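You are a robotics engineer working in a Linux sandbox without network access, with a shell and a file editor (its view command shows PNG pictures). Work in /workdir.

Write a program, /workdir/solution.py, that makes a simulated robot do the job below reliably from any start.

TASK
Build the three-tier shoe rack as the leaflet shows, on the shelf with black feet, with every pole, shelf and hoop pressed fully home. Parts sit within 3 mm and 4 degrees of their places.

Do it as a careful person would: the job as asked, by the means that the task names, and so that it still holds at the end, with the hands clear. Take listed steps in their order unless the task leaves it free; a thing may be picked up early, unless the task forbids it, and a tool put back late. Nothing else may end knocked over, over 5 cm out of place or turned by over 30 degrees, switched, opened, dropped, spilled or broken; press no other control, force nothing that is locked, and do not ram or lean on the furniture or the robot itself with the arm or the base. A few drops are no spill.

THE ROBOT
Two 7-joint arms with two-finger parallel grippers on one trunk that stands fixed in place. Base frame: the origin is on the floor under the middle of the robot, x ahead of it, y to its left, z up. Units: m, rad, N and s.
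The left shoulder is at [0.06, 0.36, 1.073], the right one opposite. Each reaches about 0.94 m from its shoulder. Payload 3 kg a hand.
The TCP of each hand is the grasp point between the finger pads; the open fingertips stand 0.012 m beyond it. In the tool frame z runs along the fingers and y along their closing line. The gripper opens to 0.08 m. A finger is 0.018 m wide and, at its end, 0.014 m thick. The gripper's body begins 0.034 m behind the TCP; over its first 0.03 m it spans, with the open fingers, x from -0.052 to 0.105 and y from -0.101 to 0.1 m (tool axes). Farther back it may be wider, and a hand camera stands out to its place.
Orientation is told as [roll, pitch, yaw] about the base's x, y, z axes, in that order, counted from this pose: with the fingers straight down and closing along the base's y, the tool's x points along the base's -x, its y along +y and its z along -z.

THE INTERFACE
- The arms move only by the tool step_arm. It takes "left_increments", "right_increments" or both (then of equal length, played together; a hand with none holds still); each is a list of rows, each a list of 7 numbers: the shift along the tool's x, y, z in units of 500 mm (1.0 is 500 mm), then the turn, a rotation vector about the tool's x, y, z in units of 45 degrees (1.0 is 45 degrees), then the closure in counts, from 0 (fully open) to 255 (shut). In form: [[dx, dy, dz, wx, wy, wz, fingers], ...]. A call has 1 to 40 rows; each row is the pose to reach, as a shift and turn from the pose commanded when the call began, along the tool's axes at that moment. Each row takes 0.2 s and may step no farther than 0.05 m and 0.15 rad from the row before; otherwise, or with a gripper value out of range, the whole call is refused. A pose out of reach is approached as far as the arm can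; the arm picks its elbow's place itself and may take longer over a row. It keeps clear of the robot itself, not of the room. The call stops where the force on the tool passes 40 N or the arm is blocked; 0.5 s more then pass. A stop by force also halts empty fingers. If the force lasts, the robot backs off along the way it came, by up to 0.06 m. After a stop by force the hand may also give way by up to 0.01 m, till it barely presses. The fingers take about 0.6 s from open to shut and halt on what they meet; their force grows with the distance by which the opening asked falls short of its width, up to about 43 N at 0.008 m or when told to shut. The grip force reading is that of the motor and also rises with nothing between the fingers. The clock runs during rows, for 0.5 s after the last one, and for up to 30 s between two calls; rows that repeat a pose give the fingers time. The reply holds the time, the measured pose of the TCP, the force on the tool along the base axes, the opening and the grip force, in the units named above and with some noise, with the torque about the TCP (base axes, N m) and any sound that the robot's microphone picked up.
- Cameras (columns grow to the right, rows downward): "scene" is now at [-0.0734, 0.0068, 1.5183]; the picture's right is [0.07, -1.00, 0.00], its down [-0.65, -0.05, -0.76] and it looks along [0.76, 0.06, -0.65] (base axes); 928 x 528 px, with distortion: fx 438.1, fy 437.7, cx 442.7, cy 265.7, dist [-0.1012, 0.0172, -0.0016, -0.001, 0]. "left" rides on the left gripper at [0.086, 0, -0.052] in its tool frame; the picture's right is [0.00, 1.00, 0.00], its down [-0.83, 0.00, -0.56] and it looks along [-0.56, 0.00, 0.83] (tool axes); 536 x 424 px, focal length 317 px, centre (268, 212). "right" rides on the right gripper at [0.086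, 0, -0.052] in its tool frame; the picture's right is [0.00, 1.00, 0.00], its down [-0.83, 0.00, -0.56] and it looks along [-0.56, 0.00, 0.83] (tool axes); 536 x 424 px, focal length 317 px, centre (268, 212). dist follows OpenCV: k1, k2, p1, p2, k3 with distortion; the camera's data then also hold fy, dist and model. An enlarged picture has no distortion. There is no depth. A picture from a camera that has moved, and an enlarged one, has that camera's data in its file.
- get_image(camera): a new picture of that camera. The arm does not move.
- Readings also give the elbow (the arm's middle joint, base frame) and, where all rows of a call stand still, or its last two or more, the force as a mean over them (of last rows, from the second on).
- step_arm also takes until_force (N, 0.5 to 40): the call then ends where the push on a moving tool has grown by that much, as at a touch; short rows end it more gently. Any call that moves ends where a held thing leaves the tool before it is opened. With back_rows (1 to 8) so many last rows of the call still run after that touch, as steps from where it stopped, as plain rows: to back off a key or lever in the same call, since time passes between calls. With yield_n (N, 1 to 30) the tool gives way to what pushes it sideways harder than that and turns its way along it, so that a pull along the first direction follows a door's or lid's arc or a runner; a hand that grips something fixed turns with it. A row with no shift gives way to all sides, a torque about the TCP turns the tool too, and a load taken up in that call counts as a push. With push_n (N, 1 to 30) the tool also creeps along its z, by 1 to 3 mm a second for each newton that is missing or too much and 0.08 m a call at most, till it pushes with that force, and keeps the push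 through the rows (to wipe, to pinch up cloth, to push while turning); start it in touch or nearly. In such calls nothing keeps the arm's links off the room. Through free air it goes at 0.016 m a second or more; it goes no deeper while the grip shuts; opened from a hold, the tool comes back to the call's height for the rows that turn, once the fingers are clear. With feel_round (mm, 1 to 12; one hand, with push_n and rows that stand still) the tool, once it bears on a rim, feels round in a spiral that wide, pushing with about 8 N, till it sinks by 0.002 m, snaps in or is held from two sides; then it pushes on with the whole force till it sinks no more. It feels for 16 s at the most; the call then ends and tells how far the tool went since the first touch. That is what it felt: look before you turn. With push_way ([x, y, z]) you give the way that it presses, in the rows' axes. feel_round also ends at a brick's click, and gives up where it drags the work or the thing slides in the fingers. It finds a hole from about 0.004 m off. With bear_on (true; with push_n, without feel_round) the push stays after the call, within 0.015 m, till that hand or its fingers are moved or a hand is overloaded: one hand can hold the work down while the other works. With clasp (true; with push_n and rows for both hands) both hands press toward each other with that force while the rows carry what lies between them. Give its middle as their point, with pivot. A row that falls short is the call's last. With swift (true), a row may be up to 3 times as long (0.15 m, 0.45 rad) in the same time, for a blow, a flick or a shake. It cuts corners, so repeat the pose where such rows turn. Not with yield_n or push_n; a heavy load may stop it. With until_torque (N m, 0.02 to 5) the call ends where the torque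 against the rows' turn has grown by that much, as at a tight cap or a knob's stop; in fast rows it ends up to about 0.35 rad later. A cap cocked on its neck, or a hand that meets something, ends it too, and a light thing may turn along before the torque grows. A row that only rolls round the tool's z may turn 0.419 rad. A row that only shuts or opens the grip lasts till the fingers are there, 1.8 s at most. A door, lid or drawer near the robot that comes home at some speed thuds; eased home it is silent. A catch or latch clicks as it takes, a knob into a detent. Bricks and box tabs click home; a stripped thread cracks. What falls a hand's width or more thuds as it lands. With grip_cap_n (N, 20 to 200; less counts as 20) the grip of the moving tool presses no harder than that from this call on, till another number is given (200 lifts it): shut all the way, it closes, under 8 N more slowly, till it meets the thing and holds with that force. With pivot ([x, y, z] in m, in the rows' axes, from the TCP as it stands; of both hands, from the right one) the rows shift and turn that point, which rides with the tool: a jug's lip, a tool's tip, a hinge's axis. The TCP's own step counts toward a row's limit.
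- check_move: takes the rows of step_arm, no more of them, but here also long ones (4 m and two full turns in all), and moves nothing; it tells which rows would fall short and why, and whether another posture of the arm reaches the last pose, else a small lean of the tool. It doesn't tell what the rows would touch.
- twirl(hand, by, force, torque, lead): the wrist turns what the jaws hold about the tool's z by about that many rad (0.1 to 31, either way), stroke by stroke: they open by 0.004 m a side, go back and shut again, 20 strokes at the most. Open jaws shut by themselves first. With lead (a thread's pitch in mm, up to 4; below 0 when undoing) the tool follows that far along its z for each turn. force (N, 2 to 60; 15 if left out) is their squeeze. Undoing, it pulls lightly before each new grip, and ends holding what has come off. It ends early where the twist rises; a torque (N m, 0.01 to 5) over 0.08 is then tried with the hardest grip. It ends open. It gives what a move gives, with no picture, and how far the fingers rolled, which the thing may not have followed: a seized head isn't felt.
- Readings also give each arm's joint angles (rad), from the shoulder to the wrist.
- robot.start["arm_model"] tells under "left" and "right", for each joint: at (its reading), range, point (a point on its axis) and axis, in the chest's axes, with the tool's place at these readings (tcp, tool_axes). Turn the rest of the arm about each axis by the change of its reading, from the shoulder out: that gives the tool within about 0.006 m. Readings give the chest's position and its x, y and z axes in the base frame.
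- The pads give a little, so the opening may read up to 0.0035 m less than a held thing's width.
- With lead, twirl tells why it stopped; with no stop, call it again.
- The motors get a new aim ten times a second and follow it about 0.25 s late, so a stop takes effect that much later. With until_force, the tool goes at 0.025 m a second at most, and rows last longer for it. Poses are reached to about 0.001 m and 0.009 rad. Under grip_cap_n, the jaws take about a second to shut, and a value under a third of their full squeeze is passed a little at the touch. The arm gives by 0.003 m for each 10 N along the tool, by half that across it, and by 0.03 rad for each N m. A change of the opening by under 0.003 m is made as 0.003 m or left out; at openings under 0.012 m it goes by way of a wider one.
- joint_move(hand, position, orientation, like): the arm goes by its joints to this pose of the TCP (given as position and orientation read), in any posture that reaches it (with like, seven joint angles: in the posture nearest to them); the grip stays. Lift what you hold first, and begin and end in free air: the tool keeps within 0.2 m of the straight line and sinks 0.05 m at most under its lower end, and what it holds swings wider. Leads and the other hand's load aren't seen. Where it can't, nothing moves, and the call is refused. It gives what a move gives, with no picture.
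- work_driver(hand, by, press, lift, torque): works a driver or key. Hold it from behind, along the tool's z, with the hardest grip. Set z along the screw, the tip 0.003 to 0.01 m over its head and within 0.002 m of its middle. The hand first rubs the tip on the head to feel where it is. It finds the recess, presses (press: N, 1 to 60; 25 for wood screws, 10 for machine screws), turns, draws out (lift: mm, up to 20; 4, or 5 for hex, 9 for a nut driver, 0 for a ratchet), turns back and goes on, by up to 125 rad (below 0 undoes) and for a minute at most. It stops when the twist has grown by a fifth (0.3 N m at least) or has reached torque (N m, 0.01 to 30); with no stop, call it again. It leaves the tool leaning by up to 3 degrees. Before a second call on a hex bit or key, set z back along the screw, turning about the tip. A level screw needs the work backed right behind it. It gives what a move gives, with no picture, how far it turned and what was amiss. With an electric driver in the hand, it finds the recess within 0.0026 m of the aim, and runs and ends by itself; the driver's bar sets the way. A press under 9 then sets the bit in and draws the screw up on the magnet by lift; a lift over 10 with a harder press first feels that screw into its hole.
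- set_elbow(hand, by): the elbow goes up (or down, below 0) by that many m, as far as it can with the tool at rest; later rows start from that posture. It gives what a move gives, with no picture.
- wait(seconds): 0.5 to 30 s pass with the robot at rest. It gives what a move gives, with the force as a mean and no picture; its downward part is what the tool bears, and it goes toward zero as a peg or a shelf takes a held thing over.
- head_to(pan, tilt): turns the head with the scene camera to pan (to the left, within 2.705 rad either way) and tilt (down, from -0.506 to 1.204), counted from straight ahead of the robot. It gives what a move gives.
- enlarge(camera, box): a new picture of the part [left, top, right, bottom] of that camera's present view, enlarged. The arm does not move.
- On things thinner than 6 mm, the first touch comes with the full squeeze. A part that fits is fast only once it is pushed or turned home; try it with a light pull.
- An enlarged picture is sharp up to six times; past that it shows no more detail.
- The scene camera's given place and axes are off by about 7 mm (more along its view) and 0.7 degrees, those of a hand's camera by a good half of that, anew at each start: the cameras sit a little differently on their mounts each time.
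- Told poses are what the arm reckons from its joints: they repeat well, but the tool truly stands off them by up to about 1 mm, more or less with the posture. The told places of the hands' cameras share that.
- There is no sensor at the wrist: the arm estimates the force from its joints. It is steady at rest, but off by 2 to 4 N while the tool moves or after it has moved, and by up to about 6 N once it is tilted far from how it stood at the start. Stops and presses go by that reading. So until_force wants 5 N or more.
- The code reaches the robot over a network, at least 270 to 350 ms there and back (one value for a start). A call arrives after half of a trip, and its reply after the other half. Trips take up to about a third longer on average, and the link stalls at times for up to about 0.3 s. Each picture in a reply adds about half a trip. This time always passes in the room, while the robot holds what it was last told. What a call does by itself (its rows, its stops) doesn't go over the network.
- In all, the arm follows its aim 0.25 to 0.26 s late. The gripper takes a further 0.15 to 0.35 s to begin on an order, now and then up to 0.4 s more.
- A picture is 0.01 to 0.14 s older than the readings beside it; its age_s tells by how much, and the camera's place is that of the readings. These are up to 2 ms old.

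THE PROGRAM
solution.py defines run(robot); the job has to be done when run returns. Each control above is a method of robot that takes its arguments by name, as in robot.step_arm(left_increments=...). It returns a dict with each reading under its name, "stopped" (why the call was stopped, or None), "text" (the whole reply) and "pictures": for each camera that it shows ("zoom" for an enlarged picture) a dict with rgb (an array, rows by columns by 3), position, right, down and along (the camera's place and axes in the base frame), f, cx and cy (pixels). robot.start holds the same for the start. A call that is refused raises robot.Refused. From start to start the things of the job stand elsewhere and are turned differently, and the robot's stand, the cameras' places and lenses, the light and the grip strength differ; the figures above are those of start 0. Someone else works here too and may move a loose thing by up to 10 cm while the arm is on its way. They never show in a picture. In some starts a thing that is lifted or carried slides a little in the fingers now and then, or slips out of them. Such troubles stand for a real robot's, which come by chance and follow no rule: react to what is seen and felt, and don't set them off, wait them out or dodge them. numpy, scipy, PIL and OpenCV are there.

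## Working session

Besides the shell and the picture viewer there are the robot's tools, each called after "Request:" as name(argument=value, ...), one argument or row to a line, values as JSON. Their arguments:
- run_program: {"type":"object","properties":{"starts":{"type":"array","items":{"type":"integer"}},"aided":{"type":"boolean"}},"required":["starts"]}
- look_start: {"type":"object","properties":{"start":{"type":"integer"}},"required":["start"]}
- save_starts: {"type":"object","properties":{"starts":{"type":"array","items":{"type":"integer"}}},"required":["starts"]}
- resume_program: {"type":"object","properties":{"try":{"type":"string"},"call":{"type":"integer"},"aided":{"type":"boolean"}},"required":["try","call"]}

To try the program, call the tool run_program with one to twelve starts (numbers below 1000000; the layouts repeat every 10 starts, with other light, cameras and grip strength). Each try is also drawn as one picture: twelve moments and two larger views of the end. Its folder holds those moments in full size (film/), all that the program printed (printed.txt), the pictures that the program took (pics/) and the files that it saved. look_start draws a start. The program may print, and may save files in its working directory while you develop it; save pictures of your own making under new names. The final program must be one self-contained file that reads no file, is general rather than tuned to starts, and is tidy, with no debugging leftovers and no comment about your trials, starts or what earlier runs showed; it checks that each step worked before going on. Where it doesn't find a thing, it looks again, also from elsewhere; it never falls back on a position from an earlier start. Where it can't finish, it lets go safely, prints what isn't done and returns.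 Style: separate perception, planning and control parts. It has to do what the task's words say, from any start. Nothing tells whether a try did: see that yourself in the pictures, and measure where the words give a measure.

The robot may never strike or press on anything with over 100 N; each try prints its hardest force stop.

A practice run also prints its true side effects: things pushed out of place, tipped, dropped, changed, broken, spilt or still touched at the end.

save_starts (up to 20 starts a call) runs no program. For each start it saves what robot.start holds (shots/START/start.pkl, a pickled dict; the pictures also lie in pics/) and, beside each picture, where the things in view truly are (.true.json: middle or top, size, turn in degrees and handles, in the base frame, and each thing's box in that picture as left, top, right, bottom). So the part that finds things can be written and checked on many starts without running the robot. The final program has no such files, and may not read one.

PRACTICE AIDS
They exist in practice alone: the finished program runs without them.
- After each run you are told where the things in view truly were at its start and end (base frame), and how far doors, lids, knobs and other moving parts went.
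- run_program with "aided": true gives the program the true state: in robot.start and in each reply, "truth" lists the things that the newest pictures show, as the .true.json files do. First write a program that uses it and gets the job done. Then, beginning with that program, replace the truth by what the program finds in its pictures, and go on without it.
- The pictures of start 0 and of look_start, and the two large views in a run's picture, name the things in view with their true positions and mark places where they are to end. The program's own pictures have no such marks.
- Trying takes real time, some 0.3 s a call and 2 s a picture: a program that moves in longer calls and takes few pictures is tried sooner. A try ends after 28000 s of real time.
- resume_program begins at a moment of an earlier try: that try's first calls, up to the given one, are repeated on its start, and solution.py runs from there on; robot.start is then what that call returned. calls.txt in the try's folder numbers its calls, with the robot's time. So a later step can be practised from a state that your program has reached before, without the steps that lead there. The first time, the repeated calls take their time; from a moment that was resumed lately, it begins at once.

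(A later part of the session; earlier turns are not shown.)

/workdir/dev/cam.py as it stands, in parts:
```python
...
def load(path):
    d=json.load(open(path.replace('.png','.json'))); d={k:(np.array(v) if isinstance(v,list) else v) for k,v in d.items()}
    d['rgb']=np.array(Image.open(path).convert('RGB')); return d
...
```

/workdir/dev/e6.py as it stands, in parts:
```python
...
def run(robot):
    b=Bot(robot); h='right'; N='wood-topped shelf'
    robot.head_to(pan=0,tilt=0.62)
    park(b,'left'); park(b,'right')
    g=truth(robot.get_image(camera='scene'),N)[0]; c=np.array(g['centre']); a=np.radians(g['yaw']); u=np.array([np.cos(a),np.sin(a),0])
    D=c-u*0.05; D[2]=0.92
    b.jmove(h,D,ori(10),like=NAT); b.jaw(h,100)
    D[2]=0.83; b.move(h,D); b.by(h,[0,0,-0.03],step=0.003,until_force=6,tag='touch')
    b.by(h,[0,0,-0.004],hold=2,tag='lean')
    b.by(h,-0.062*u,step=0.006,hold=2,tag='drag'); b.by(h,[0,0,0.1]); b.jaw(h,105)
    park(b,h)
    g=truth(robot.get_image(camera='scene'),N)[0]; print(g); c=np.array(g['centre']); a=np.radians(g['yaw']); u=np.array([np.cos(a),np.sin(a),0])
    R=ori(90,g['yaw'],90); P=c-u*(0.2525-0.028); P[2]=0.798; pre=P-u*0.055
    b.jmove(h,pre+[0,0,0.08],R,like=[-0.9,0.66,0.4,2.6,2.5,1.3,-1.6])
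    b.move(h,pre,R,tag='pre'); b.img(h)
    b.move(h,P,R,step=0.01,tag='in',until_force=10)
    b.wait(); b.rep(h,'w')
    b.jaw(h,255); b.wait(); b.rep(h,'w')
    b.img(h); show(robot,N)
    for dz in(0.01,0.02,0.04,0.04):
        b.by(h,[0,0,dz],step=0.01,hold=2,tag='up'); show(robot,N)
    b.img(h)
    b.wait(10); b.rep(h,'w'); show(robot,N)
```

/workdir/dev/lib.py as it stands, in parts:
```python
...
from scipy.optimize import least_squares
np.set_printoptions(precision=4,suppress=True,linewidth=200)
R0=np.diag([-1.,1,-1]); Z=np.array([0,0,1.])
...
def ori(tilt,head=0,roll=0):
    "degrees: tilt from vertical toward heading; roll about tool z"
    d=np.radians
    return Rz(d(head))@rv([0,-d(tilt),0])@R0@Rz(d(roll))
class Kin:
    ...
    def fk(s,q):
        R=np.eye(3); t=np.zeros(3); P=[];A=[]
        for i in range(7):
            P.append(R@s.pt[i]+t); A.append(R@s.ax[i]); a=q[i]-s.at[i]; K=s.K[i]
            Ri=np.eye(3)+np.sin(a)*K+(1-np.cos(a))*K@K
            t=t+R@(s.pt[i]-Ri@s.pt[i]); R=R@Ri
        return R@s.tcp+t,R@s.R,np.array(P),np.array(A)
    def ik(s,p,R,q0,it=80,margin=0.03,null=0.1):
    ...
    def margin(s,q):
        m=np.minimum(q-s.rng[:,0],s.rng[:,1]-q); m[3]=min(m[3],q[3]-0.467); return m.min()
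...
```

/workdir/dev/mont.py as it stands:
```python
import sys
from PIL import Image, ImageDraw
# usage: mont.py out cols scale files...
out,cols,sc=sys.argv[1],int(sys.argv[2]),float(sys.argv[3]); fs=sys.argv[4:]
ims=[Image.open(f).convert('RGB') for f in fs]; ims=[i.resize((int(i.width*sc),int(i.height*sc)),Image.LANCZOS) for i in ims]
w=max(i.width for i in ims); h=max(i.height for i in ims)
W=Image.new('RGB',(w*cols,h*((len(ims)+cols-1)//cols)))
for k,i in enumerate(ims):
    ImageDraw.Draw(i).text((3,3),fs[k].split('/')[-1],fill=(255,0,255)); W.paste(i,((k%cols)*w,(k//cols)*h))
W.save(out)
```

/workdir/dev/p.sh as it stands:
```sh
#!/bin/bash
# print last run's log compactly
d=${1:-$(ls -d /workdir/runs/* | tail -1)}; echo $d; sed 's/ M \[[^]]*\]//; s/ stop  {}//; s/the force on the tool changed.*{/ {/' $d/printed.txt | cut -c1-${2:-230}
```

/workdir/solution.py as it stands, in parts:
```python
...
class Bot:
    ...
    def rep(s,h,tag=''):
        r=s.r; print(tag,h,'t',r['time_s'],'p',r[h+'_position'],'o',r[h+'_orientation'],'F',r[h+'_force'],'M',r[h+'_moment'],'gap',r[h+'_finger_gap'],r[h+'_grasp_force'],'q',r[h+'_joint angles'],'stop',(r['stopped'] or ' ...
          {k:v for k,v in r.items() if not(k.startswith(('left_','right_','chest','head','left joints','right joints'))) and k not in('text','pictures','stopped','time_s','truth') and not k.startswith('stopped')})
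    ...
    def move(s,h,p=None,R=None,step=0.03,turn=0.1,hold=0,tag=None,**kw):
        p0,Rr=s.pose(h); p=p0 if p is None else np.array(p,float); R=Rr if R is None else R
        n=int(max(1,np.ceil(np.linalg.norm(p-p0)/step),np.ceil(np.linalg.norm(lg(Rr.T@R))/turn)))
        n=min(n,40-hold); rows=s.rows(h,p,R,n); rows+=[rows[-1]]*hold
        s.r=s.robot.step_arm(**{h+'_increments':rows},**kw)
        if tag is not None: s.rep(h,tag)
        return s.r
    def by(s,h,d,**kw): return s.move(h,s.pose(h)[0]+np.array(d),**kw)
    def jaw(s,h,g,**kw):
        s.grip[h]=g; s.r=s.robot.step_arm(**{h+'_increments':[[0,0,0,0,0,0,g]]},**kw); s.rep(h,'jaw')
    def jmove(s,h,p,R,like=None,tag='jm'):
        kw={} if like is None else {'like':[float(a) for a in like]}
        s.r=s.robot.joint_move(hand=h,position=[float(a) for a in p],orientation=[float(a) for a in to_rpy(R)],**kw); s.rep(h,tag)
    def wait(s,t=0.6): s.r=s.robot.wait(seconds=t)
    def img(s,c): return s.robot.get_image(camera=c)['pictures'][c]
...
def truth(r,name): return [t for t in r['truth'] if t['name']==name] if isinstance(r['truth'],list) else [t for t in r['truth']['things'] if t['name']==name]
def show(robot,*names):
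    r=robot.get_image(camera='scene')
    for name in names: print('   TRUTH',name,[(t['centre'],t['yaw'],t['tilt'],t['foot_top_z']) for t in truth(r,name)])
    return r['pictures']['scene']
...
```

Request:
run_program(
  starts=[4],
  aided=true,
)

```text
start 4: the program ran to its end; ended at 67 s after 34 calls; force stops 0; side effects: none; picture: runs/010_start4/film.png
truly, at the start (base frame, m): footed shelf middle [0.765, -0.035, 0.76], turned -90.0 degrees; grid shelf middle [0.85, 0.422, 0.787], turned 0.0 degrees; wood-topped shelf middle [0.85, -0.492, 0.788], turned 0.0 degrees; copper pole middle [0.63, 0.27, 0.834], turned -90.0 degrees; copper pole middle [0.685, 0.27, 0.834], turned -90.0 degrees; copper pole middle [0.74, 0.27, 0.834], turned -90.0 degrees; copper pole middle [0.795, 0.27, 0.834], turned -90.0 degrees; copper pole middle [0.63, -0.34, 0.834], turned -90.0 degrees; copper pole middle [0.685, -0.34, 0.834], turned -90.0 degrees; copper pole middle [0.74, -0.34, 0.834], turned -90.0 degrees; copper pole middle [0.795, -0.34, 0.834], turned -90.0 degrees; copper hoop middle [0.955, 0.27, 0.802], turned -90.0 degrees; copper hoop middle [0.955, -0.34, 0.802], turned -90.0 degrees; drying block middle [0.835, -0.34, 0.754], turned -90.0 degrees; drying rest middle [0.85, -0.492, 0.762], turned -90.0 degrees; drying block middle [0.835, 0.27, 0.754], turned -90.0 degrees
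truly, at the end (base frame, m): footed shelf middle [0.765, -0.035, 0.76], turned -90.0 degrees; grid shelf middle [0.85, 0.422, 0.787], turned 0.0 degrees; wood-topped shelf middle [0.834, -0.491, 0.788], turned 1.0 degrees; copper pole middle [0.63, 0.27, 0.834], turned -90.0 degrees; copper pole middle [0.685, 0.27, 0.834], turned -90.0 degrees; copper pole middle [0.74, 0.27, 0.834], turned -90.0 degrees; copper pole middle [0.795, 0.27, 0.834], turned -90.0 degrees; copper pole middle [0.63, -0.34, 0.834], turned -90.0 degrees; copper pole middle [0.685, -0.34, 0.834], turned -90.0 degrees; copper pole middle [0.74, -0.34, 0.834], turned -90.0 degrees; copper pole middle [0.795, -0.34, 0.834], turned -90.0 degrees; copper hoop middle [0.955, 0.27, 0.802], turned -90.0 degrees; copper hoop middle [0.955, -0.34, 0.802], turned -90.0 degrees; drying rest middle [0.85, -0.492, 0.762], turned -90.0 degrees; drying block middle [0.835, -0.34, 0.754], turned -90.0 degrees
 [-0.761, 0.654, 0.237, 2.539, 2.552, 1.527, -1.714] stop  {'hardest press of base, trunk or arm so far': '48 N', 'stops so far': 2}
jaw right t 42.6 p [0.5525, -0.4955, 0.8055] o [1.574, -0.002, -1.548] F [4.5, 1.8, -1.6] M [-0.03, -0.23, -0.14] gap 0.019 46.2 q [-0.761, 0.654, 0.237, 2.539, 2.552, 1.527, -1.714] stop  {'hardest press of base, trunk or arm so far': '48 N', 'stops so far': 2}
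w right t 44.1 p [0.5525, -0.4955, 0.8055] o [1.574, -0.002, -1.548] F [4.4, 1.7, -1.5] M [-0.03, -0.23, -0.15] gap 0.019 45.7 q [-0.761, 0.654, 0.237, 2.539, 2.552, 1.527, -1.714] stop  {'hardest press of base, trunk or arm so far': '48 N', 'stops so far': 2}
   TRUTH wood-topped shelf [([0.816, -0.491, 0.793], 1.0, 1, [0.767, 0.818])]
up right t 46.8 p [0.5527, -0.4953, 0.8161] o [1.574, -0.002, -1.548] F [5.3, 2.1, -4.9] M [0.03, -0.4, -0.19] gap 0.019 45.6 q [-0.763, 0.616, 0.244, 2.557, 2.562, 1.511, -1.7] stop  {'hardest press of base, trunk or arm so far': '48 N', 'stops so far': 2}
   TRUTH wood-topped shelf [([0.816, -0.491, 0.797], 1.0, 3, [0.766, 0.829])]
up right t 48.9 p [0.5528, -0.4954, 0.8363] o [1.576, -0.003, -1.548] F [4.6, 2.3, -2.7] M [-0.1, -0.21, -0.08] gap 0.0 35.1 q [-0.766, 0.546, 0.26, 2.59, 2.578, 1.485, -1.676] stop stopped in row 5 (right hand): the held thing left the tool; the commanded pose is now the {'hardest press of base, trunk or arm so far': '48 N', 'stops so far': 2}
   TRUTH wood-topped shelf [([0.834, -0.491, 0.788], 1.0, 0, [0.769, 0.808])]
up right t 51.7 p [0.5525, -0.4955, 0.876] o [1.576, -0.003, -1.548] F [4.1, 2.9, -2.1] M [0.01, -0.26, -0.29] gap 0.0 35.6 q [-0.77, 0.4, 0.288, 2.648, 2.611, 1.424, -1.613] stop  {'hardest press of base, trunk or arm so far': '48 N', 'stops so far': 2}
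   TRUTH wood-topped shelf [([0.834, -0.491, 0.788], 1.0, 0, [0.769, 0.808])]
up right t 54.5 p [0.5526, -0.4956, 0.9159] o [1.574, -0.003, -1.548] F [4.3, 2.4, -3.3] M [-0.01, -0.3, -0.16] gap 0.0 35.2 q [-0.766, 0.25, 0.311, 2.691, 2.641, 1.353, -1.539] stop  {'hardest press of base, trunk or arm so far': '48 N', 'stops so far': 2}
   TRUTH wood-topped shelf [([0.834, -0.491, 0.788], 1.0, 0, [0.769, 0.808])]
w right t 66.3 p [0.5527, -0.4957, 0.9159] o [1.574, -0.003, -1.548] F [4.3, 2.3, -3.4] M [0.02, -0.28, -0.15] gap 0.0 35.5 q [-0.766, 0.25, 0.311, 2.691, 2.641, 1.353, -1.539] stop  {'hardest press of base, trunk or arm so far': '48 N', 'stops so far': 2}
   TRUTH wood-topped shelf [([0.834, -0.491, 0.788], 1.0, 0, [0.769, 0.808])]
```

```bash
cd /workdir; dev/p.sh "" 260 | head -16; ls runs/010_start4/pics/*.png
```

```text
/workdir/runs/010_start4
park left t 3.7 p [0.3796, 0.4699, 1.2497] o [0.002, -0.26, 0.004] F [-0.4, 0.7, 0.4] gap 0.0801 0.0 q [-0.209, -0.85, -0.11, 2.412, -0.01, 1.328, -0.288]
park right t 6.2 p [0.3799, -0.4698, 1.2498] o [0.0, -0.26, -0.005] F [1.4, 0.2, -0.9] gap 0.0801 0.2 q [-0.206, -0.85, -0.112, 2.41, -0.01, 1.328, -0.284]
jm right t 10.3 p [0.8006, -0.4917, 0.92] o [-0.002, -0.174, 0.002] F [1.0, 0.9, -0.2] gap 0.0801 0.1 q [-0.188, 0.705, 0.01, 1.473, 0.033, 0.791, -0.204]
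jaw right t 11.7 p [0.8004, -0.4919, 0.9201] o [-0.002, -0.176, 0.002] F [0.9, 0.9, -0.3] gap 0.0489 0.2 q [-0.188, 0.703, 0.01, 1.475, 0.033, 0.791, -0.204]
touch right t 15.4 p [0.7995, -0.4921, 0.8215] o [-0.002, -0.174, 0.002] F [0.0, -0.2, 0.0] gap 0.0489 0.1 q [-0.19, 0.866, 0.012, 1.466, 0.035, 0.639, -0.211] stop stopped in row 6 (right hand):  {}
lean right t 16.9 p [0.7999, -0.4922, 0.8215] o [0.0, -0.176, 0.002] F [-1.7, 0.1, 5.9] gap 0.0489 0.1 q [-0.192, 0.866, 0.014, 1.464, 0.037, 0.637, -0.213]
drag right t 20.5 p [0.7392, -0.4913, 0.8216] o [0.0, -0.18, 0.0] F [2.0, 0.4, 5.6] gap 0.0489 0.1 q [-0.213, 0.702, 0.021, 1.775, 0.047, 0.489, -0.237]
jaw right t 23.8 p [0.7379, -0.4913, 0.9174] o [-0.002, -0.174, 0.002] F [0.0, -0.8, -1.5] gap 0.046 0.1 q [-0.209, 0.525, 0.016, 1.789, 0.04, 0.656, -0.229]
park right t 27.0 p [0.3794, -0.4707, 1.2495] o [0.0, -0.264, -0.004] F [1.3, -1.0, -0.6] gap 0.046 0.1 q [-0.223, -0.852, -0.103, 2.412, 0.0, 1.325, -0.298]
{'name': 'wood-topped shelf', 'centre': [0.793, -0.491, 0.788], 'size': [0.505, 0.2, 0.039], 'yaw': 1.0, 'tilt': 0, 'foot_top_z': [0.769, 0.808]}
jm right t 32.0 p [0.5132, -0.4955, 0.8783] o [1.569, 0.004, -1.553] F [4.5, 0.7, -1.1] gap 0.046 0.0 q [-0.949, 0.361, 0.387, 2.749, 2.539, 1.447, -1.646]
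pre right t 35.0 p [0.5137, -0.4943, 0.8255] o [1.576, -0.004, -1.547] F [5.1, 3.0, -3.2] gap 0.046 0.0 q [-0.874, 0.571, 0.278, 2.663, 2.485, 1.545, -1.737] stop stopped in row 3 (right hand): the arm was blocked (forearm on something outside); the com {'the 
in right t 39.2 p [0.5525, -0.4955, 0.8059] o [1.576, -0.003, -1.548] F [4.8, 2.1, -0.1] gap 0.046 0.0 q [-0.761, 0.654, 0.236, 2.539, 2.552, 1.527, -1.714] stop stopped in row 6 (right hand): the arm was blocked; the commanded pose is now the measured {'the r
w right t 40.7 p [0.5526, -0.4953, 0.8058] o [1.576, -0.003, -1.548] F [4.9, 1.7, -1.4] gap 0.046 0.1 q [-0.761, 0.654, 0.237, 2.539, 2.552, 1.527, -1.714] stop  {'hardest press of base, trunk or arm so far': '48 N', 'stops so far': 2}
jaw right t 42.6 p [0.5525, -0.4955, 0.8055] o [1.574, -0.002, -1.548] F [4.5, 1.8, -1.6] gap 0.019 46.2 q [-0.761, 0.654, 0.237, 2.539, 2.552, 1.527, -1.714] stop  {'hardest press of base, trunk or arm so far': '48 N', 'stops so far': 2}
runs/010_start4/pics/000_left.png
runs/010_start4/pics/000_right.png
runs/010_start4/pics/000_scene.png
runs/010_start4/pics/005_scene.png
runs/010_start4/pics/018_scene.png
runs/010_start4/pics/022_right.png
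runs/010_start4/pics/028_right.png
runs/010_start4/pics/029_scene.png
runs/010_start4/pics/031_scene.png
runs/010_start4/pics/033_scene.png
runs/010_start4/pics/035_scene.png
runs/010_start4/pics/037_scene.png
runs/010_start4/pics/038_right.png
runs/010_start4/pics/041_scene.png
```

View /workdir/runs/010_start4/film.png

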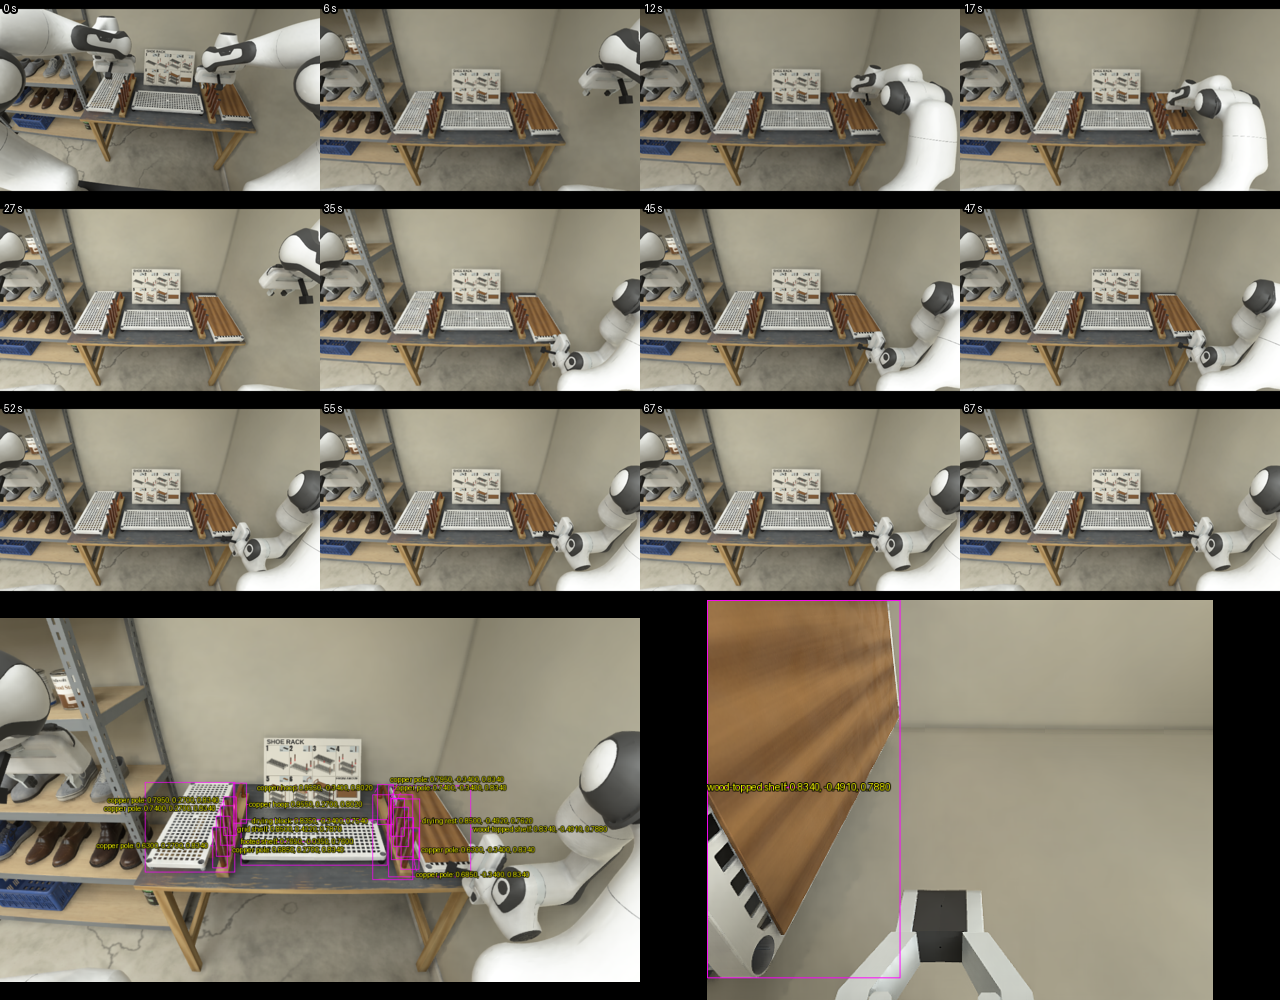

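```bash
cd /workdir; grep -o "stop.*" runs/010_start4/printed.txt | grep -i block | cut -c1-400; cat > dev/k3.py <<'EOF'
import pickle,sys
exec(open('dev/lib.py').read())
st=pickle.load(open('shots/4/start.pkl','rb')); k=Kin(st,'right')
print(k.rng.T); 
for q in([-0.874,0.571,0.278,2.663,2.485,1.545,-1.737],[-0.761,0.654,0.236,2.539,2.552,1.527,-1.714]):
    x,R,P,A=k.fk(np.array(q)); print(x); print(np.c_[P,A])
rng=np.random.default_rng(0)
for P0 in([0.52,-0.515,0.8],[0.57,-0.515,0.8],[0.56,-0.515,0.9]):
  for roll in(90,-90):
    R=ori(90,0,roll); S=[]
    for i in range(250):
        q0=rng.uniform(k.rng[:,0],k.rng[:,1]); q0[3]=2.4
        q,e=k.ik(np.array(P0),R,q0,null=0,it=60)
        if e<1e-3:
            x,Rx,P,A=k.fk(q); S.append((min(P[3,1],P[5,1]),q,P[3],P[5],k.margin(q)))
    S.sort(key=lambda s:-s[0]); print(P0,roll,len(S)); seen=[]
    for s in S:
        if s[4]>0.08 and all(np.abs(s[1]-o).max()>0.7 for o in seen):
            seen.append(s[1]); print('  ',s[1].round(2),s[2].round(3),s[3].round(3),round(s[4],2))
            if len(seen)>6: break
EOF
python dev/k3.py
```

```text
stop stopped in row 3 (right hand): the arm was blocked (forearm on something outside); the com {'the right forearm leant on something, up to 48 N': '', 'hardest press of base, trunk or arm so far': '48 N', 'stops so far': 1}
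stop stopped in row 6 (right hand): the arm was blocked; the commanded pose is now the measured {'the right forearm leant on something, up to 34 N': '', 'hardest press of base, trunk or arm so far': '48 N', 'stops so far': 2}
[[-2.8623 -1.7279 -2.8623  0.1047 -2.8623 -0.576  -3.6477]
 [ 2.8623  1.7279  2.8623  3.0369  2.8623  3.1241  2.0769]]
[ 0.5142 -0.4935  0.8257]
[[ 0.0599 -0.3598  1.0729  0.      0.      1.    ]
 [ 0.0599 -0.3598  1.0729  0.7669  0.6418  0.    ]
 [ 0.1696 -0.4908  1.3387  0.3469 -0.4145  0.8414]
 [ 0.2297 -0.5274  1.2959  0.5892  0.7942  0.1483]
 [ 0.3071 -0.5131  0.9111  0.0282  0.1632 -0.9862]
 [ 0.3071 -0.5131  0.9111  0.0261 -0.9864 -0.1625]
 [ 0.4142 -0.496   0.8249  0.9997  0.0254  0.0066]]
[ 0.5524 -0.496   0.8058]
[[ 0.0599 -0.3598  1.0729  0.      0.      1.    ]
 [ 0.0599 -0.3598  1.0729  0.6896  0.7242  0.    ]
 [ 0.1992 -0.4924  1.3237  0.4405 -0.4196  0.7937]
 [ 0.2585 -0.5223  1.2749  0.5361  0.8321  0.1423]
 [ 0.3453 -0.5129  0.892   0.0452  0.1399 -0.9891]
 [ 0.3453 -0.5129  0.892   0.023  -0.99   -0.139 ]
 [ 0.4524 -0.4982  0.8053  0.9997  0.0226  0.0046]]
[0.52, -0.515, 0.8] 90 104
   [-1.95 -1.61  2.32  2.58 -2.44  1.52 -0.34] [ 0.231 -0.09   1.004] [ 0.313 -0.432  0.829] 0.12
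   [ 1.15  1.56 -0.83  2.59 -2.48  1.56 -0.38] [ 0.245 -0.096  1.022] [ 0.313 -0.433  0.833] 0.17
   [-0.17  0.67 -0.3   2.62  2.74  1.76 -1.45] [ 0.31  -0.427  1.272] [ 0.313 -0.505  0.887] 0.12
   [-0.99  0.69  0.33  2.58  2.43  1.5  -1.79] [ 0.225 -0.563  1.268] [ 0.313 -0.534  0.886] 0.43
   [ 1.89 -0.77 -2.62  2.56  2.34  1.38 -1.9 ] [ 0.185 -0.604  1.25 ] [ 0.313 -0.543  0.883] 0.25
   [ 1.05 -1.62 -2.15  2.43  2.06  0.54 -2.47] [-0.037 -0.666  1.014] [ 0.313 -0.584  0.855] 0.11
   [-1.72  1.1   0.84  2.51  2.16  1.03 -2.15] [ 0.075 -0.672  1.166] [ 0.313 -0.563  0.874] 0.53
[0.52, -0.515, 0.8] -90 72
   [ 1.2   1.61 -0.82  2.58 -2.44  1.52 -3.48] [ 0.231 -0.09   1.004] [ 0.313 -0.432  0.829] 0.12
   [-2.   -1.55  2.32  2.59 -2.49  1.57 -3.53] [ 0.248 -0.097  1.025] [ 0.313 -0.434  0.833] 0.12
   [-0.18  0.66 -0.29  2.62  2.73  1.75  1.68] [ 0.309 -0.429  1.273] [ 0.313 -0.505  0.888] 0.13
   [-1.05  0.7   0.38  2.57  2.41  1.48  1.33] [ 0.217 -0.573  1.265] [ 0.313 -0.536  0.886] 0.45
   [ 1.88 -0.78 -2.6   2.56  2.33  1.37  1.24] [ 0.182 -0.607  1.248] [ 0.313 -0.544  0.883] 0.26
   [-2.02  1.49  0.98  2.45  2.07  0.65  0.75] [-0.016 -0.677  1.052] [ 0.313 -0.579  0.86 ] 0.24
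[0.57, -0.515, 0.8] 90 101
   [-1.99 -1.63  2.23  2.46 -2.51  1.44 -0.35] [ 0.245 -0.1    1.003] [ 0.363 -0.432  0.83 ] 0.1
   [ 1.03  1.46 -0.89  2.48 -2.63  1.54 -0.49] [ 0.28  -0.12   1.057] [ 0.363 -0.437  0.841] 0.23
   [-0.18  0.68 -0.23  2.5   2.78  1.64 -1.44] [ 0.313 -0.425  1.269] [ 0.363 -0.504  0.887] 0.08
   [ 2.16 -0.74 -2.73  2.45  2.49  1.41 -1.79] [ 0.236 -0.564  1.256] [ 0.363 -0.534  0.886] 0.13
   [-1.05  0.76  0.46  2.45  2.47  1.38 -1.82] [ 0.227 -0.576  1.251] [ 0.363 -0.537  0.885] 0.4
   [ 1.44 -1.26 -2.21  2.37  2.21  0.9  -2.23] [ 0.085 -0.682  1.123] [ 0.363 -0.569  0.87 ] 0.47
   [-1.88  1.54  1.02  2.33  2.15  0.65 -2.42] [ 0.03  -0.683  1.04 ] [ 0.363 -0.581  0.858] 0.19
[0.57, -0.515, 0.8] -90 75
   [-1.99 -1.63  2.23  2.46 -2.52  1.44 -3.5 ] [ 0.246 -0.1    1.005] [ 0.363 -0.432  0.831] 0.1
   [-0.3   0.66 -0.14  2.49  2.74  1.62  1.65] [ 0.304 -0.446  1.271] [ 0.363 -0.508  0.888] 0.13
   [-1.1   0.78  0.5   2.45  2.45  1.36  1.3 ] [ 0.22  -0.585  1.248] [ 0.363 -0.539  0.885] 0.41
   [ 1.93 -0.83 -2.56  2.44  2.41  1.3   1.24] [ 0.202 -0.604  1.236] [ 0.363 -0.543  0.883] 0.31
   [-1.93  1.63  1.04  2.32  2.15  0.57  0.66] [ 0.016 -0.678  1.013] [ 0.363 -0.585  0.854] 0.1
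   [ 1.25 -1.56 -2.12  2.33  2.15  0.63  0.71] [ 0.026 -0.682  1.033] [ 0.363 -0.582  0.857] 0.17
[0.56, -0.515, 0.9] 90 71
   [ 1.32  1.64 -1.09  2.64 -2.65  1.38 -0.16] [ 0.21  -0.076  1.012] [ 0.353 -0.428  0.914] 0.09
   [-0.25  0.31 -0.2   2.65  2.7   1.43 -1.44] [ 0.225 -0.418  1.349] [ 0.353 -0.503  0.987] 0.16
   [-1.04  0.37  0.53  2.63  2.59  1.31 -1.62] [ 0.186 -0.494  1.342] [ 0.353 -0.519  0.988] 0.28
   [ 1.68 -0.54 -2.25  2.6   2.5   1.18 -1.79] [ 0.145 -0.558  1.318] [ 0.353 -0.534  0.986] 0.36
   [-1.79  0.9   1.13  2.55  2.4   0.93 -2.07] [ 0.074 -0.639  1.241] [ 0.353 -0.557  0.977] 0.46
   [ 1.2  -1.25 -1.94  2.51  2.38  0.69 -2.35] [ 0.019 -0.676  1.143] [ 0.353 -0.577  0.963] 0.47
[0.56, -0.515, 0.9] -90 58
   [-1.88 -1.54  2.04  2.65 -2.7   1.43 -3.39] [ 0.225 -0.08   1.045] [ 0.353 -0.43   0.921] 0.16
   [ 1.25  1.51 -1.11  2.65 -2.71  1.44 -3.41] [ 0.229 -0.081  1.054] [ 0.353 -0.43   0.923] 0.15
   [ 0.08  0.35 -0.49  2.66  2.75  1.47  1.79] [ 0.239 -0.385  1.345] [ 0.353 -0.496  0.986] 0.11
   [-0.79  0.33  0.3   2.63  2.62  1.35  1.58] [ 0.201 -0.468  1.347] [ 0.353 -0.514  0.988] 0.24
   [ 2.04 -0.38 -2.56  2.62  2.58  1.3   1.5 ] [ 0.182 -0.501  1.341] [ 0.353 -0.521  0.988] 0.29
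   [-1.59  0.63  0.99  2.59  2.47  1.11  1.27] [ 0.125 -0.585  1.301] [ 0.353 -0.541  0.984] 0.4
   [ 1.34 -0.93 -2.    2.55  2.4   0.91  1.05] [ 0.069 -0.644  1.234] [ 0.353 -0.559  0.976] 0.46
```

```bash
cd /workdir; sed -i 's/b.by(h,-0.062\*u,step/b.by(h,-0.062*u+[0,0.022,0],step/; s/like=\[-0.9,0.66,0.4,2.6,2.5,1.3,-1.6\]/like=[-0.5,0.4,0.1,2.6,2.6,1.5,-1.5]/' dev/e6.py; cat dev/lib.py dev/e6.py > solution.py
python - <<'EOF'
import re
s=open('/workdir/dev/lib.py').read()
s=s.replace("np.set_printoptions","import builtins\nLOG=open('log.txt','w')\ndef print(*a,**k): builtins.print(*a,**k,file=LOG,flush=True)\nnp.set_printoptions",1)
open('/workdir/dev/libq.py','w').write(s)
EOF
cat dev/libq.py dev/e6.py > solution.py; sed -i 's#\$d/printed.txt#$( [ -f $d/log.txt ] \&\& echo $d/log.txt || echo $d/printed.txt)#' dev/p.sh
```

```text
(no output)
```

Request:
run_program(
  starts=[4],
  aided=true,
)

```text
start 4: the program ran to its end; ended at 65 s after 34 calls; force stops 0; side effects: sr top is still touched; picture: runs/011_start4/film.png
truly, at the start (base frame, m): footed shelf middle [0.765, -0.035, 0.76], turned -90.0 degrees; grid shelf middle [0.85, 0.422, 0.787], turned 0.0 degrees; wood-topped shelf middle [0.85, -0.492, 0.788], turned 0.0 degrees; copper pole middle [0.63, 0.27, 0.834], turned -90.0 degrees; copper pole middle [0.685, 0.27, 0.834], turned -90.0 degrees; copper pole middle [0.74, 0.27, 0.834], turned -90.0 degrees; copper pole middle [0.795, 0.27, 0.834], turned -90.0 degrees; copper pole middle [0.63, -0.34, 0.834], turned -90.0 degrees; copper pole middle [0.685, -0.34, 0.834], turned -90.0 degrees; copper pole middle [0.74, -0.34, 0.834], turned -90.0 degrees; copper pole middle [0.795, -0.34, 0.834], turned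 -90.0 degrees; copper hoop middle [0.955, 0.27, 0.802], turned -90.0 degrees; copper hoop middle [0.955, -0.34, 0.802], turned -90.0 degrees; drying block middle [0.835, -0.34, 0.754], turned -90.0 degrees; drying rest middle [0.85, -0.492, 0.762], turned -90.0 degrees; drying block middle [0.835, 0.27, 0.754], turned -90.0 degrees
truly, at the end (base frame, m): footed shelf middle [0.765, -0.035, 0.76], turned -90.0 degrees; grid shelf middle [0.85, 0.422, 0.787], turned 0.0 degrees; wood-topped shelf middle [0.823, -0.479, 0.862], turned 1.0 degrees; copper pole middle [0.63, 0.27, 0.834], turned -90.0 degrees; copper pole middle [0.685, 0.27, 0.834], turned -90.0 degrees; copper pole middle [0.74, 0.27, 0.834], turned -90.0 degrees; copper pole middle [0.795, 0.27, 0.834], turned -90.0 degrees; copper pole middle [0.63, -0.34, 0.834], turned -90.0 degrees; copper pole middle [0.685, -0.34, 0.834], turned -90.0 degrees; copper pole middle [0.74, -0.34, 0.834], turned -90.0 degrees; copper pole middle [0.795, -0.34, 0.834], turned -90.0 degrees; copper hoop middle [0.955, 0.27, 0.802], turned -90.0 degrees; copper hoop middle [0.955, -0.34, 0.802], turned -90.0 degrees; drying rest middle [0.85, -0.493, 0.762], turned -90.0 degrees; drying block middle [0.835, -0.34, 0.754], turned -90.0 degrees
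```

```bash
cd /workdir; dev/p.sh "" 240 | tail -n +10
```

```text
park right t 27.0 p [0.3799, -0.4697, 1.2497] o [0.0, -0.26, 0.0] F [0.8, 0.0, -1.6] gap 0.046 0.2 q [-0.215, -0.848, -0.106, 2.41, -0.005, 1.328, -0.295]
{'name': 'wood-topped shelf', 'centre': [0.829, -0.484, 0.78], 'size': [0.505, 0.2, 0.039], 'yaw': 0.0, 'tilt': 5, 'foot_top_z': [0.753, 0.808]}
jm right t 32.2 p [0.5495, -0.4837, 0.8781] o [1.572, 0.0, -1.571] F [4.9, 0.8, -2.9] gap 0.046 0.0 q [-0.579, 0.365, 0.154, 2.683, 2.705, 1.461, -1.58]
pre right t 33.7 p [0.5492, -0.4838, 0.7979] o [1.576, 0.0, -1.571] F [3.7, 2.2, -1.4] gap 0.046 0.1 q [-0.567, 0.658, 0.11, 2.56, 2.662, 1.611, -1.667]
in right t 37.2 p [0.5895, -0.4841, 0.7974] o [1.559, 0.0, -1.576] F [-1.7, 1.8, 2.5] gap 0.046 0.1 q [-0.538, 0.672, 0.141, 2.461, 2.721, 1.51, -1.646] stop stopped in row 6 (right hand):  {}
w right t 38.6 p [0.5894, -0.4841, 0.7974] o [1.562, 0.0, -1.576] F [3.5, 1.1, -1.3] gap 0.046 0.1 q [-0.539, 0.675, 0.141, 2.459, 2.719, 1.515, -1.646]
jaw right t 40.8 p [0.5889, -0.4845, 0.798] o [1.569, -0.01, -1.576] F [2.0, 3.1, -0.9] gap 0.0091 45.8 q [-0.538, 0.677, 0.138, 2.461, 2.717, 1.527, -1.656]
w right t 42.2 p [0.5889, -0.4845, 0.798] o [1.569, -0.01, -1.576] F [1.8, 3.1, -1.0] gap 0.0091 46.5 q [-0.538, 0.679, 0.138, 2.461, 2.719, 1.527, -1.656]
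   TRUTH wood-topped shelf [([0.828, -0.481, 0.786], 1.0, 1, [0.764, 0.808])]
up right t 44.9 p [0.589, -0.4847, 0.8073] o [1.569, -0.009, -1.575] F [2.1, 2.7, -4.2] gap 0.0086 46.0 q [-0.539, 0.648, 0.141, 2.477, 2.719, 1.513, -1.648]
   TRUTH wood-topped shelf [([0.827, -0.481, 0.791], 1.0, 1, [0.765, 0.816])]
up right t 47.3 p [0.5892, -0.4848, 0.8274] o [1.569, -0.009, -1.573] F [0.9, 1.8, -5.8] gap 0.0075 46.0 q [-0.541, 0.579, 0.148, 2.506, 2.726, 1.482, -1.63]
   TRUTH wood-topped shelf [([0.826, -0.48, 0.799], 1.0, 4, [0.763, 0.836])]
up right t 50.1 p [0.5896, -0.4847, 0.8675] o [1.56, 0.002, -1.57] F [4.1, 1.3, -7.5] gap 0.0057 45.8 q [-0.543, 0.44, 0.166, 2.557, 2.745, 1.395, -1.576]
   TRUTH wood-topped shelf [([0.823, -0.48, 0.822], 1.0, 8, [0.769, 0.875])]
up right t 52.9 p [0.5894, -0.4848, 0.9071] o [1.562, 0.002, -1.572] F [3.9, 2.6, -6.2] gap 0.0057 45.9 q [-0.541, 0.309, 0.178, 2.595, 2.759, 1.318, -1.531]
   TRUTH wood-topped shelf [([0.823, -0.479, 0.862], 1.0, 8, [0.808, 0.915])]
w right t 64.8 p [0.5894, -0.4849, 0.9069] o [1.562, 0.002, -1.572] F [3.9, 2.5, -6.2] gap 0.0057 46.3 q [-0.541, 0.309, 0.178, 2.595, 2.759, 1.318, -1.531]
   TRUTH wood-topped shelf [([0.823, -0.479, 0.862], 1.0, 8, [0.808, 0.915])]
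```

```bash
cd /workdir; python - <<'EOF'
import json,glob,pickle
for s in (0,1,2,3,4,10,13):
    f=glob.glob(f'shots/{s}/**/*scene*.true.json',recursive=True)[0]; d=json.load(open(f)); d=d if isinstance(d,list) else d['things']
    st=pickle.load(open(f'shots/{s}/start.pkl','rb'))
    print(s,st['chest position'],[(t['name'][:9],t['centre'][:2],t['yaw']) for t in d if 'pole' not in t['name'] and 'hoop' not in t['name']])
print([(t['name'],t['size'],t['foot_top_z']) for t in d if 'dry' in t['name']])
EOF
ls runs/011_start4/pics/*right.png; python dev/mont.py pics/m1.png 3 1 runs/011_start4/pics/0[2-4]*right.png
```

```text
0 [0.0, -0.0001, 1.073] [('footed sh', [0.791, -0.029], -93.0), ('grid shel', [0.827, 0.433], -2.0), ('wood-topp', [0.844, -0.513], 0.0), ('drying bl', [0.81, 0.272], -90.0), ('drying re', [0.827, 0.433], -92.0)]
1 [0.0001, -0.0001, 1.073] [('footed sh', [0.765, -0.035], -90.0), ('grid shel', [0.855, 0.427], 0.0), ('wood-topp', [0.795, -0.51], 2.0), ('drying bl', [0.812, 0.266], -91.0)]
2 [-0.0, 0.0, 1.0729] [('footed sh', [0.75, -0.043], -90.0), ('grid shel', [0.866, 0.423], 1.0), ('wood-topp', [0.808, -0.489], -3.0)]
3 [-0.0001, -0.0, 1.0731] [('footed sh', [0.762, -0.034], -92.0), ('grid shel', [0.819, 0.417], 4.0), ('wood-topp', [0.841, -0.494], 1.0), ('drying bl', [0.833, -0.329], -90.0)]
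4 [-0.0001, 0.0002, 1.0729] [('footed sh', [0.765, -0.035], -90.0), ('grid shel', [0.85, 0.422], 0.0), ('wood-topp', [0.85, -0.492], 0.0), ('drying bl', [0.835, -0.34], -90.0), ('drying re', [0.85, -0.492], -90.0), ('drying bl', [0.835, 0.27], -90.0)]
10 [0.0001, 0.0, 1.0728] [('footed sh', [0.791, -0.029], -93.0), ('grid shel', [0.827, 0.433], -2.0), ('wood-topp', [0.844, -0.513], 0.0), ('drying bl', [0.81, 0.272], -90.0), ('drying re', [0.827, 0.433], -92.0), ('drying bl', [0.852, -0.34], -87.0)]
13 [-0.0, -0.0001, 1.073] [('footed sh', [0.761, -0.034], -92.0), ('grid shel', [0.82, 0.416], 4.0), ('wood-topp', [0.84, -0.494], 1.0), ('drying bl', [0.833, -0.329], -90.0), ('drying bl', [0.81, 0.263], -90.0)]
[('drying block', [0.042, 0.47, 0.028], [0.74, 0.768]), ('drying block', [0.042, 0.47, 0.028], [0.74, 0.768])]
runs/011_start4/pics/000_right.png
runs/011_start4/pics/022_right.png
runs/011_start4/pics/028_right.png
runs/011_start4/pics/038_right.png
```

View /workdir/pics/m1.png

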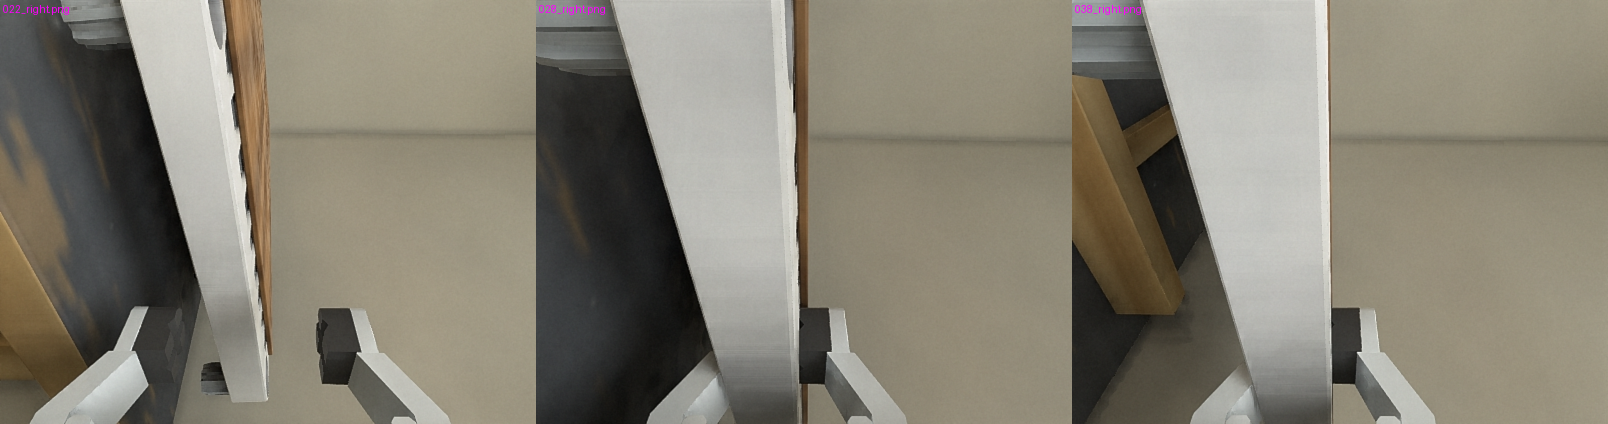

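View /workdir/runs/011_start4/film.png

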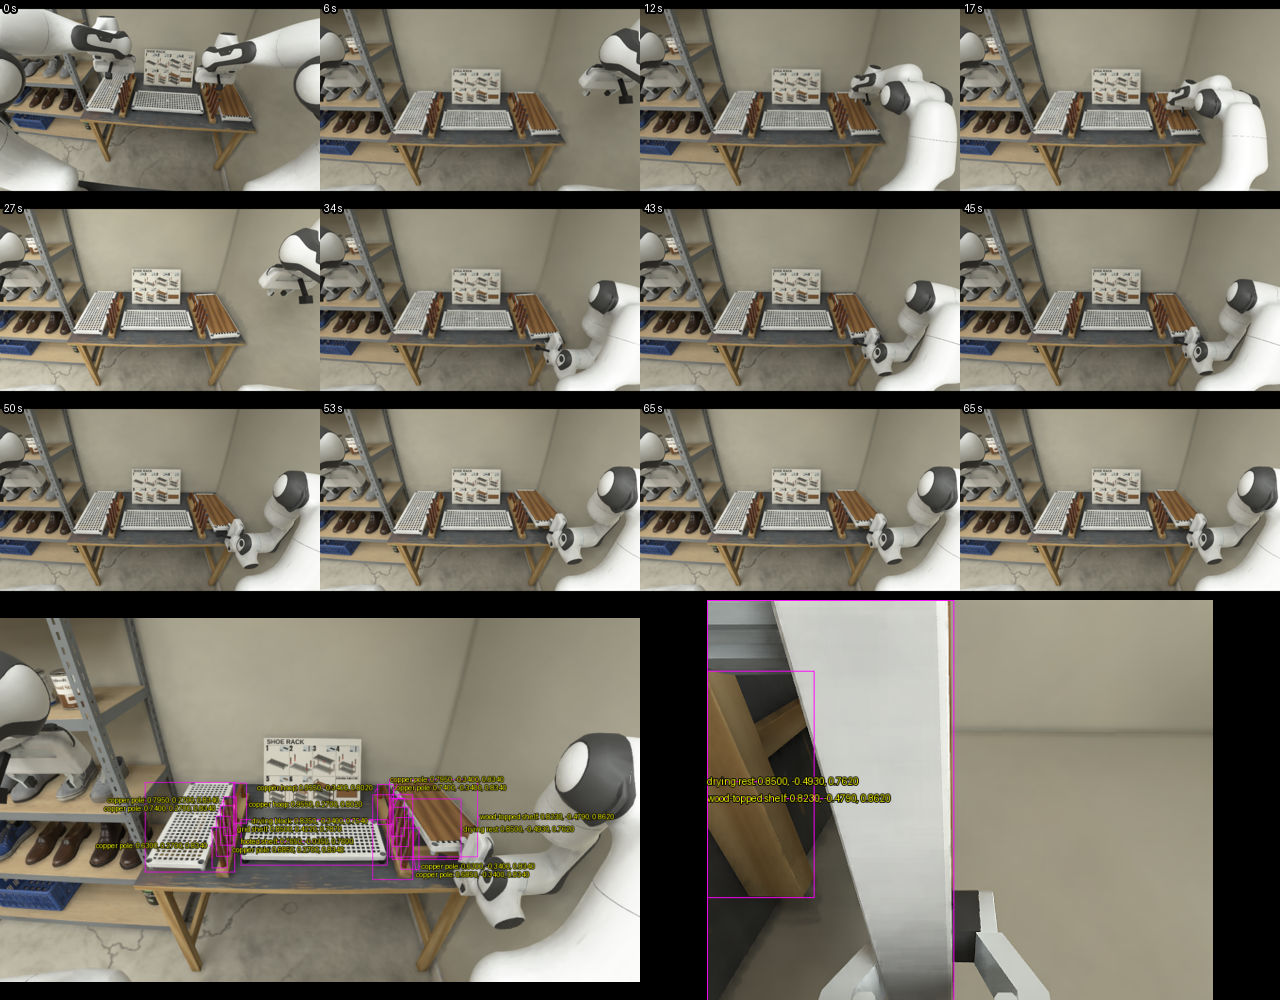

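```bash
cd /workdir; for d in runs/009_start*; do echo $d $(grep "^jaw" $d/printed.txt | grep -o "gap 0.02[0-9]* [0-9.]*" | tr '\n' ' '); done; tail -3 runs/011_start4/log.txt | cut -c1-200
cat > dev/e6.py <<'EOF'
SG={'left':1,'right':-1}
NAT=[0.1,0.3,0,1.9,0,0.7,0.1]
def park(b,h): b.jmove(h,[0.38,SG[h]*0.47,1.25],ori(15),like=[-0.2,-0.8,0,2.3,0,1.3,-0.2],tag='park')
def run(robot):
    b=Bot(robot); h='right'; N='wood-topped shelf'
    robot.head_to(pan=0,tilt=0.62)
    park(b,'left'); park(b,'right')
    g=truth(robot.get_image(camera='scene'),N)[0]; c=np.array(g['centre']); a=np.radians(g['yaw']); u=np.array([np.cos(a),np.sin(a),0])
    need=c[0]-0.793
    if need>0.003:
        D=c-u*0.05; D[2]=0.92
        b.jmove(h,D,ori(10),like=NAT); b.jaw(h,100)
        D[2]=0.83; b.move(h,D); b.by(h,[0,0,-0.03],step=0.003,until_force=6,tag='touch')
        b.by(h,[0,0,-0.004],hold=2,tag='lean')
        b.by(h,-(need+0.004)*u,step=0.006,hold=2,tag='drag'); b.by(h,[0,0,0.1])
    b.jaw(h,105)
    park(b,h)
    g=truth(robot.get_image(camera='scene'),N)[0]; print(g); c=np.array(g['centre']); a=np.radians(g['yaw']); u=np.array([np.cos(a),np.sin(a),0]); v=np.cross(Z,u)
    R=ori(90,g['yaw'],90); P=c-u*(0.2525-0.038); P[2]=0.80
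    off=np.clip(-0.488-(P-0.21*u)[1],0,0.04); P+=v*off; print('off',off)
    pre=P-u*0.065
    b.jmove(h,pre+[0,0,0.08],R,like=[-0.5,0.4,0.1,2.6,2.6,1.5,-1.5])
    b.move(h,pre,R,tag='pre')
    b.move(h,P,R,step=0.006,tag='in',until_force=10)
    b.wait(); b.rep(h,'w'); show(robot,N)
    b.jaw(h,255); b.wait(); b.rep(h,'w')
    b.img(h); show(robot,N)
    for dz in(0.01,0.02,0.04,0.04):
        b.by(h,[0,0,dz],step=0.01,hold=2,tag='up'); show(robot,N)
    b.img(h)
    b.wait(10); b.rep(h,'w'); show(robot,N)
EOF
cat dev/libq.py dev/e6.py > solution.py
```

```text
runs/009_start0 gap 0.0226 43.1 gap 0.0226 43.1
runs/009_start1 gap 0.0226 40.7 gap 0.0226 41.3
runs/009_start11 gap 0.0227 52.8 gap 0.0227 52.3
runs/009_start2 gap 0.0226 45.4 gap 0.0226 45.4
runs/009_start3 gap 0.0227 44.9 gap 0.0227 44.6
runs/009_start4 gap 0.0226 46.2 gap 0.0226 45.8
runs/009_start5 gap 0.0226 40.7 gap 0.0226 40.9
runs/009_start7 gap 0.0225 34.8 gap 0.0225 34.9
   TRUTH wood-topped shelf [([0.823, -0.479, 0.862], 1.0, 8, [0.808, 0.915])]
w right t 64.8 p [0.5894, -0.4849, 0.9069] o [1.562, 0.002, -1.572] F [3.9, 2.5, -6.2] M [-0.07, 0.48, -0.21] gap 0.0057 46.3 q [-0.541, 0.309, 0.178, 2.595, 2.759, 1.318, -1.531] stop  {}
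   TRUTH wood-topped shelf [([0.823, -0.479, 0.862], 1.0, 8, [0.808, 0.915])]
```

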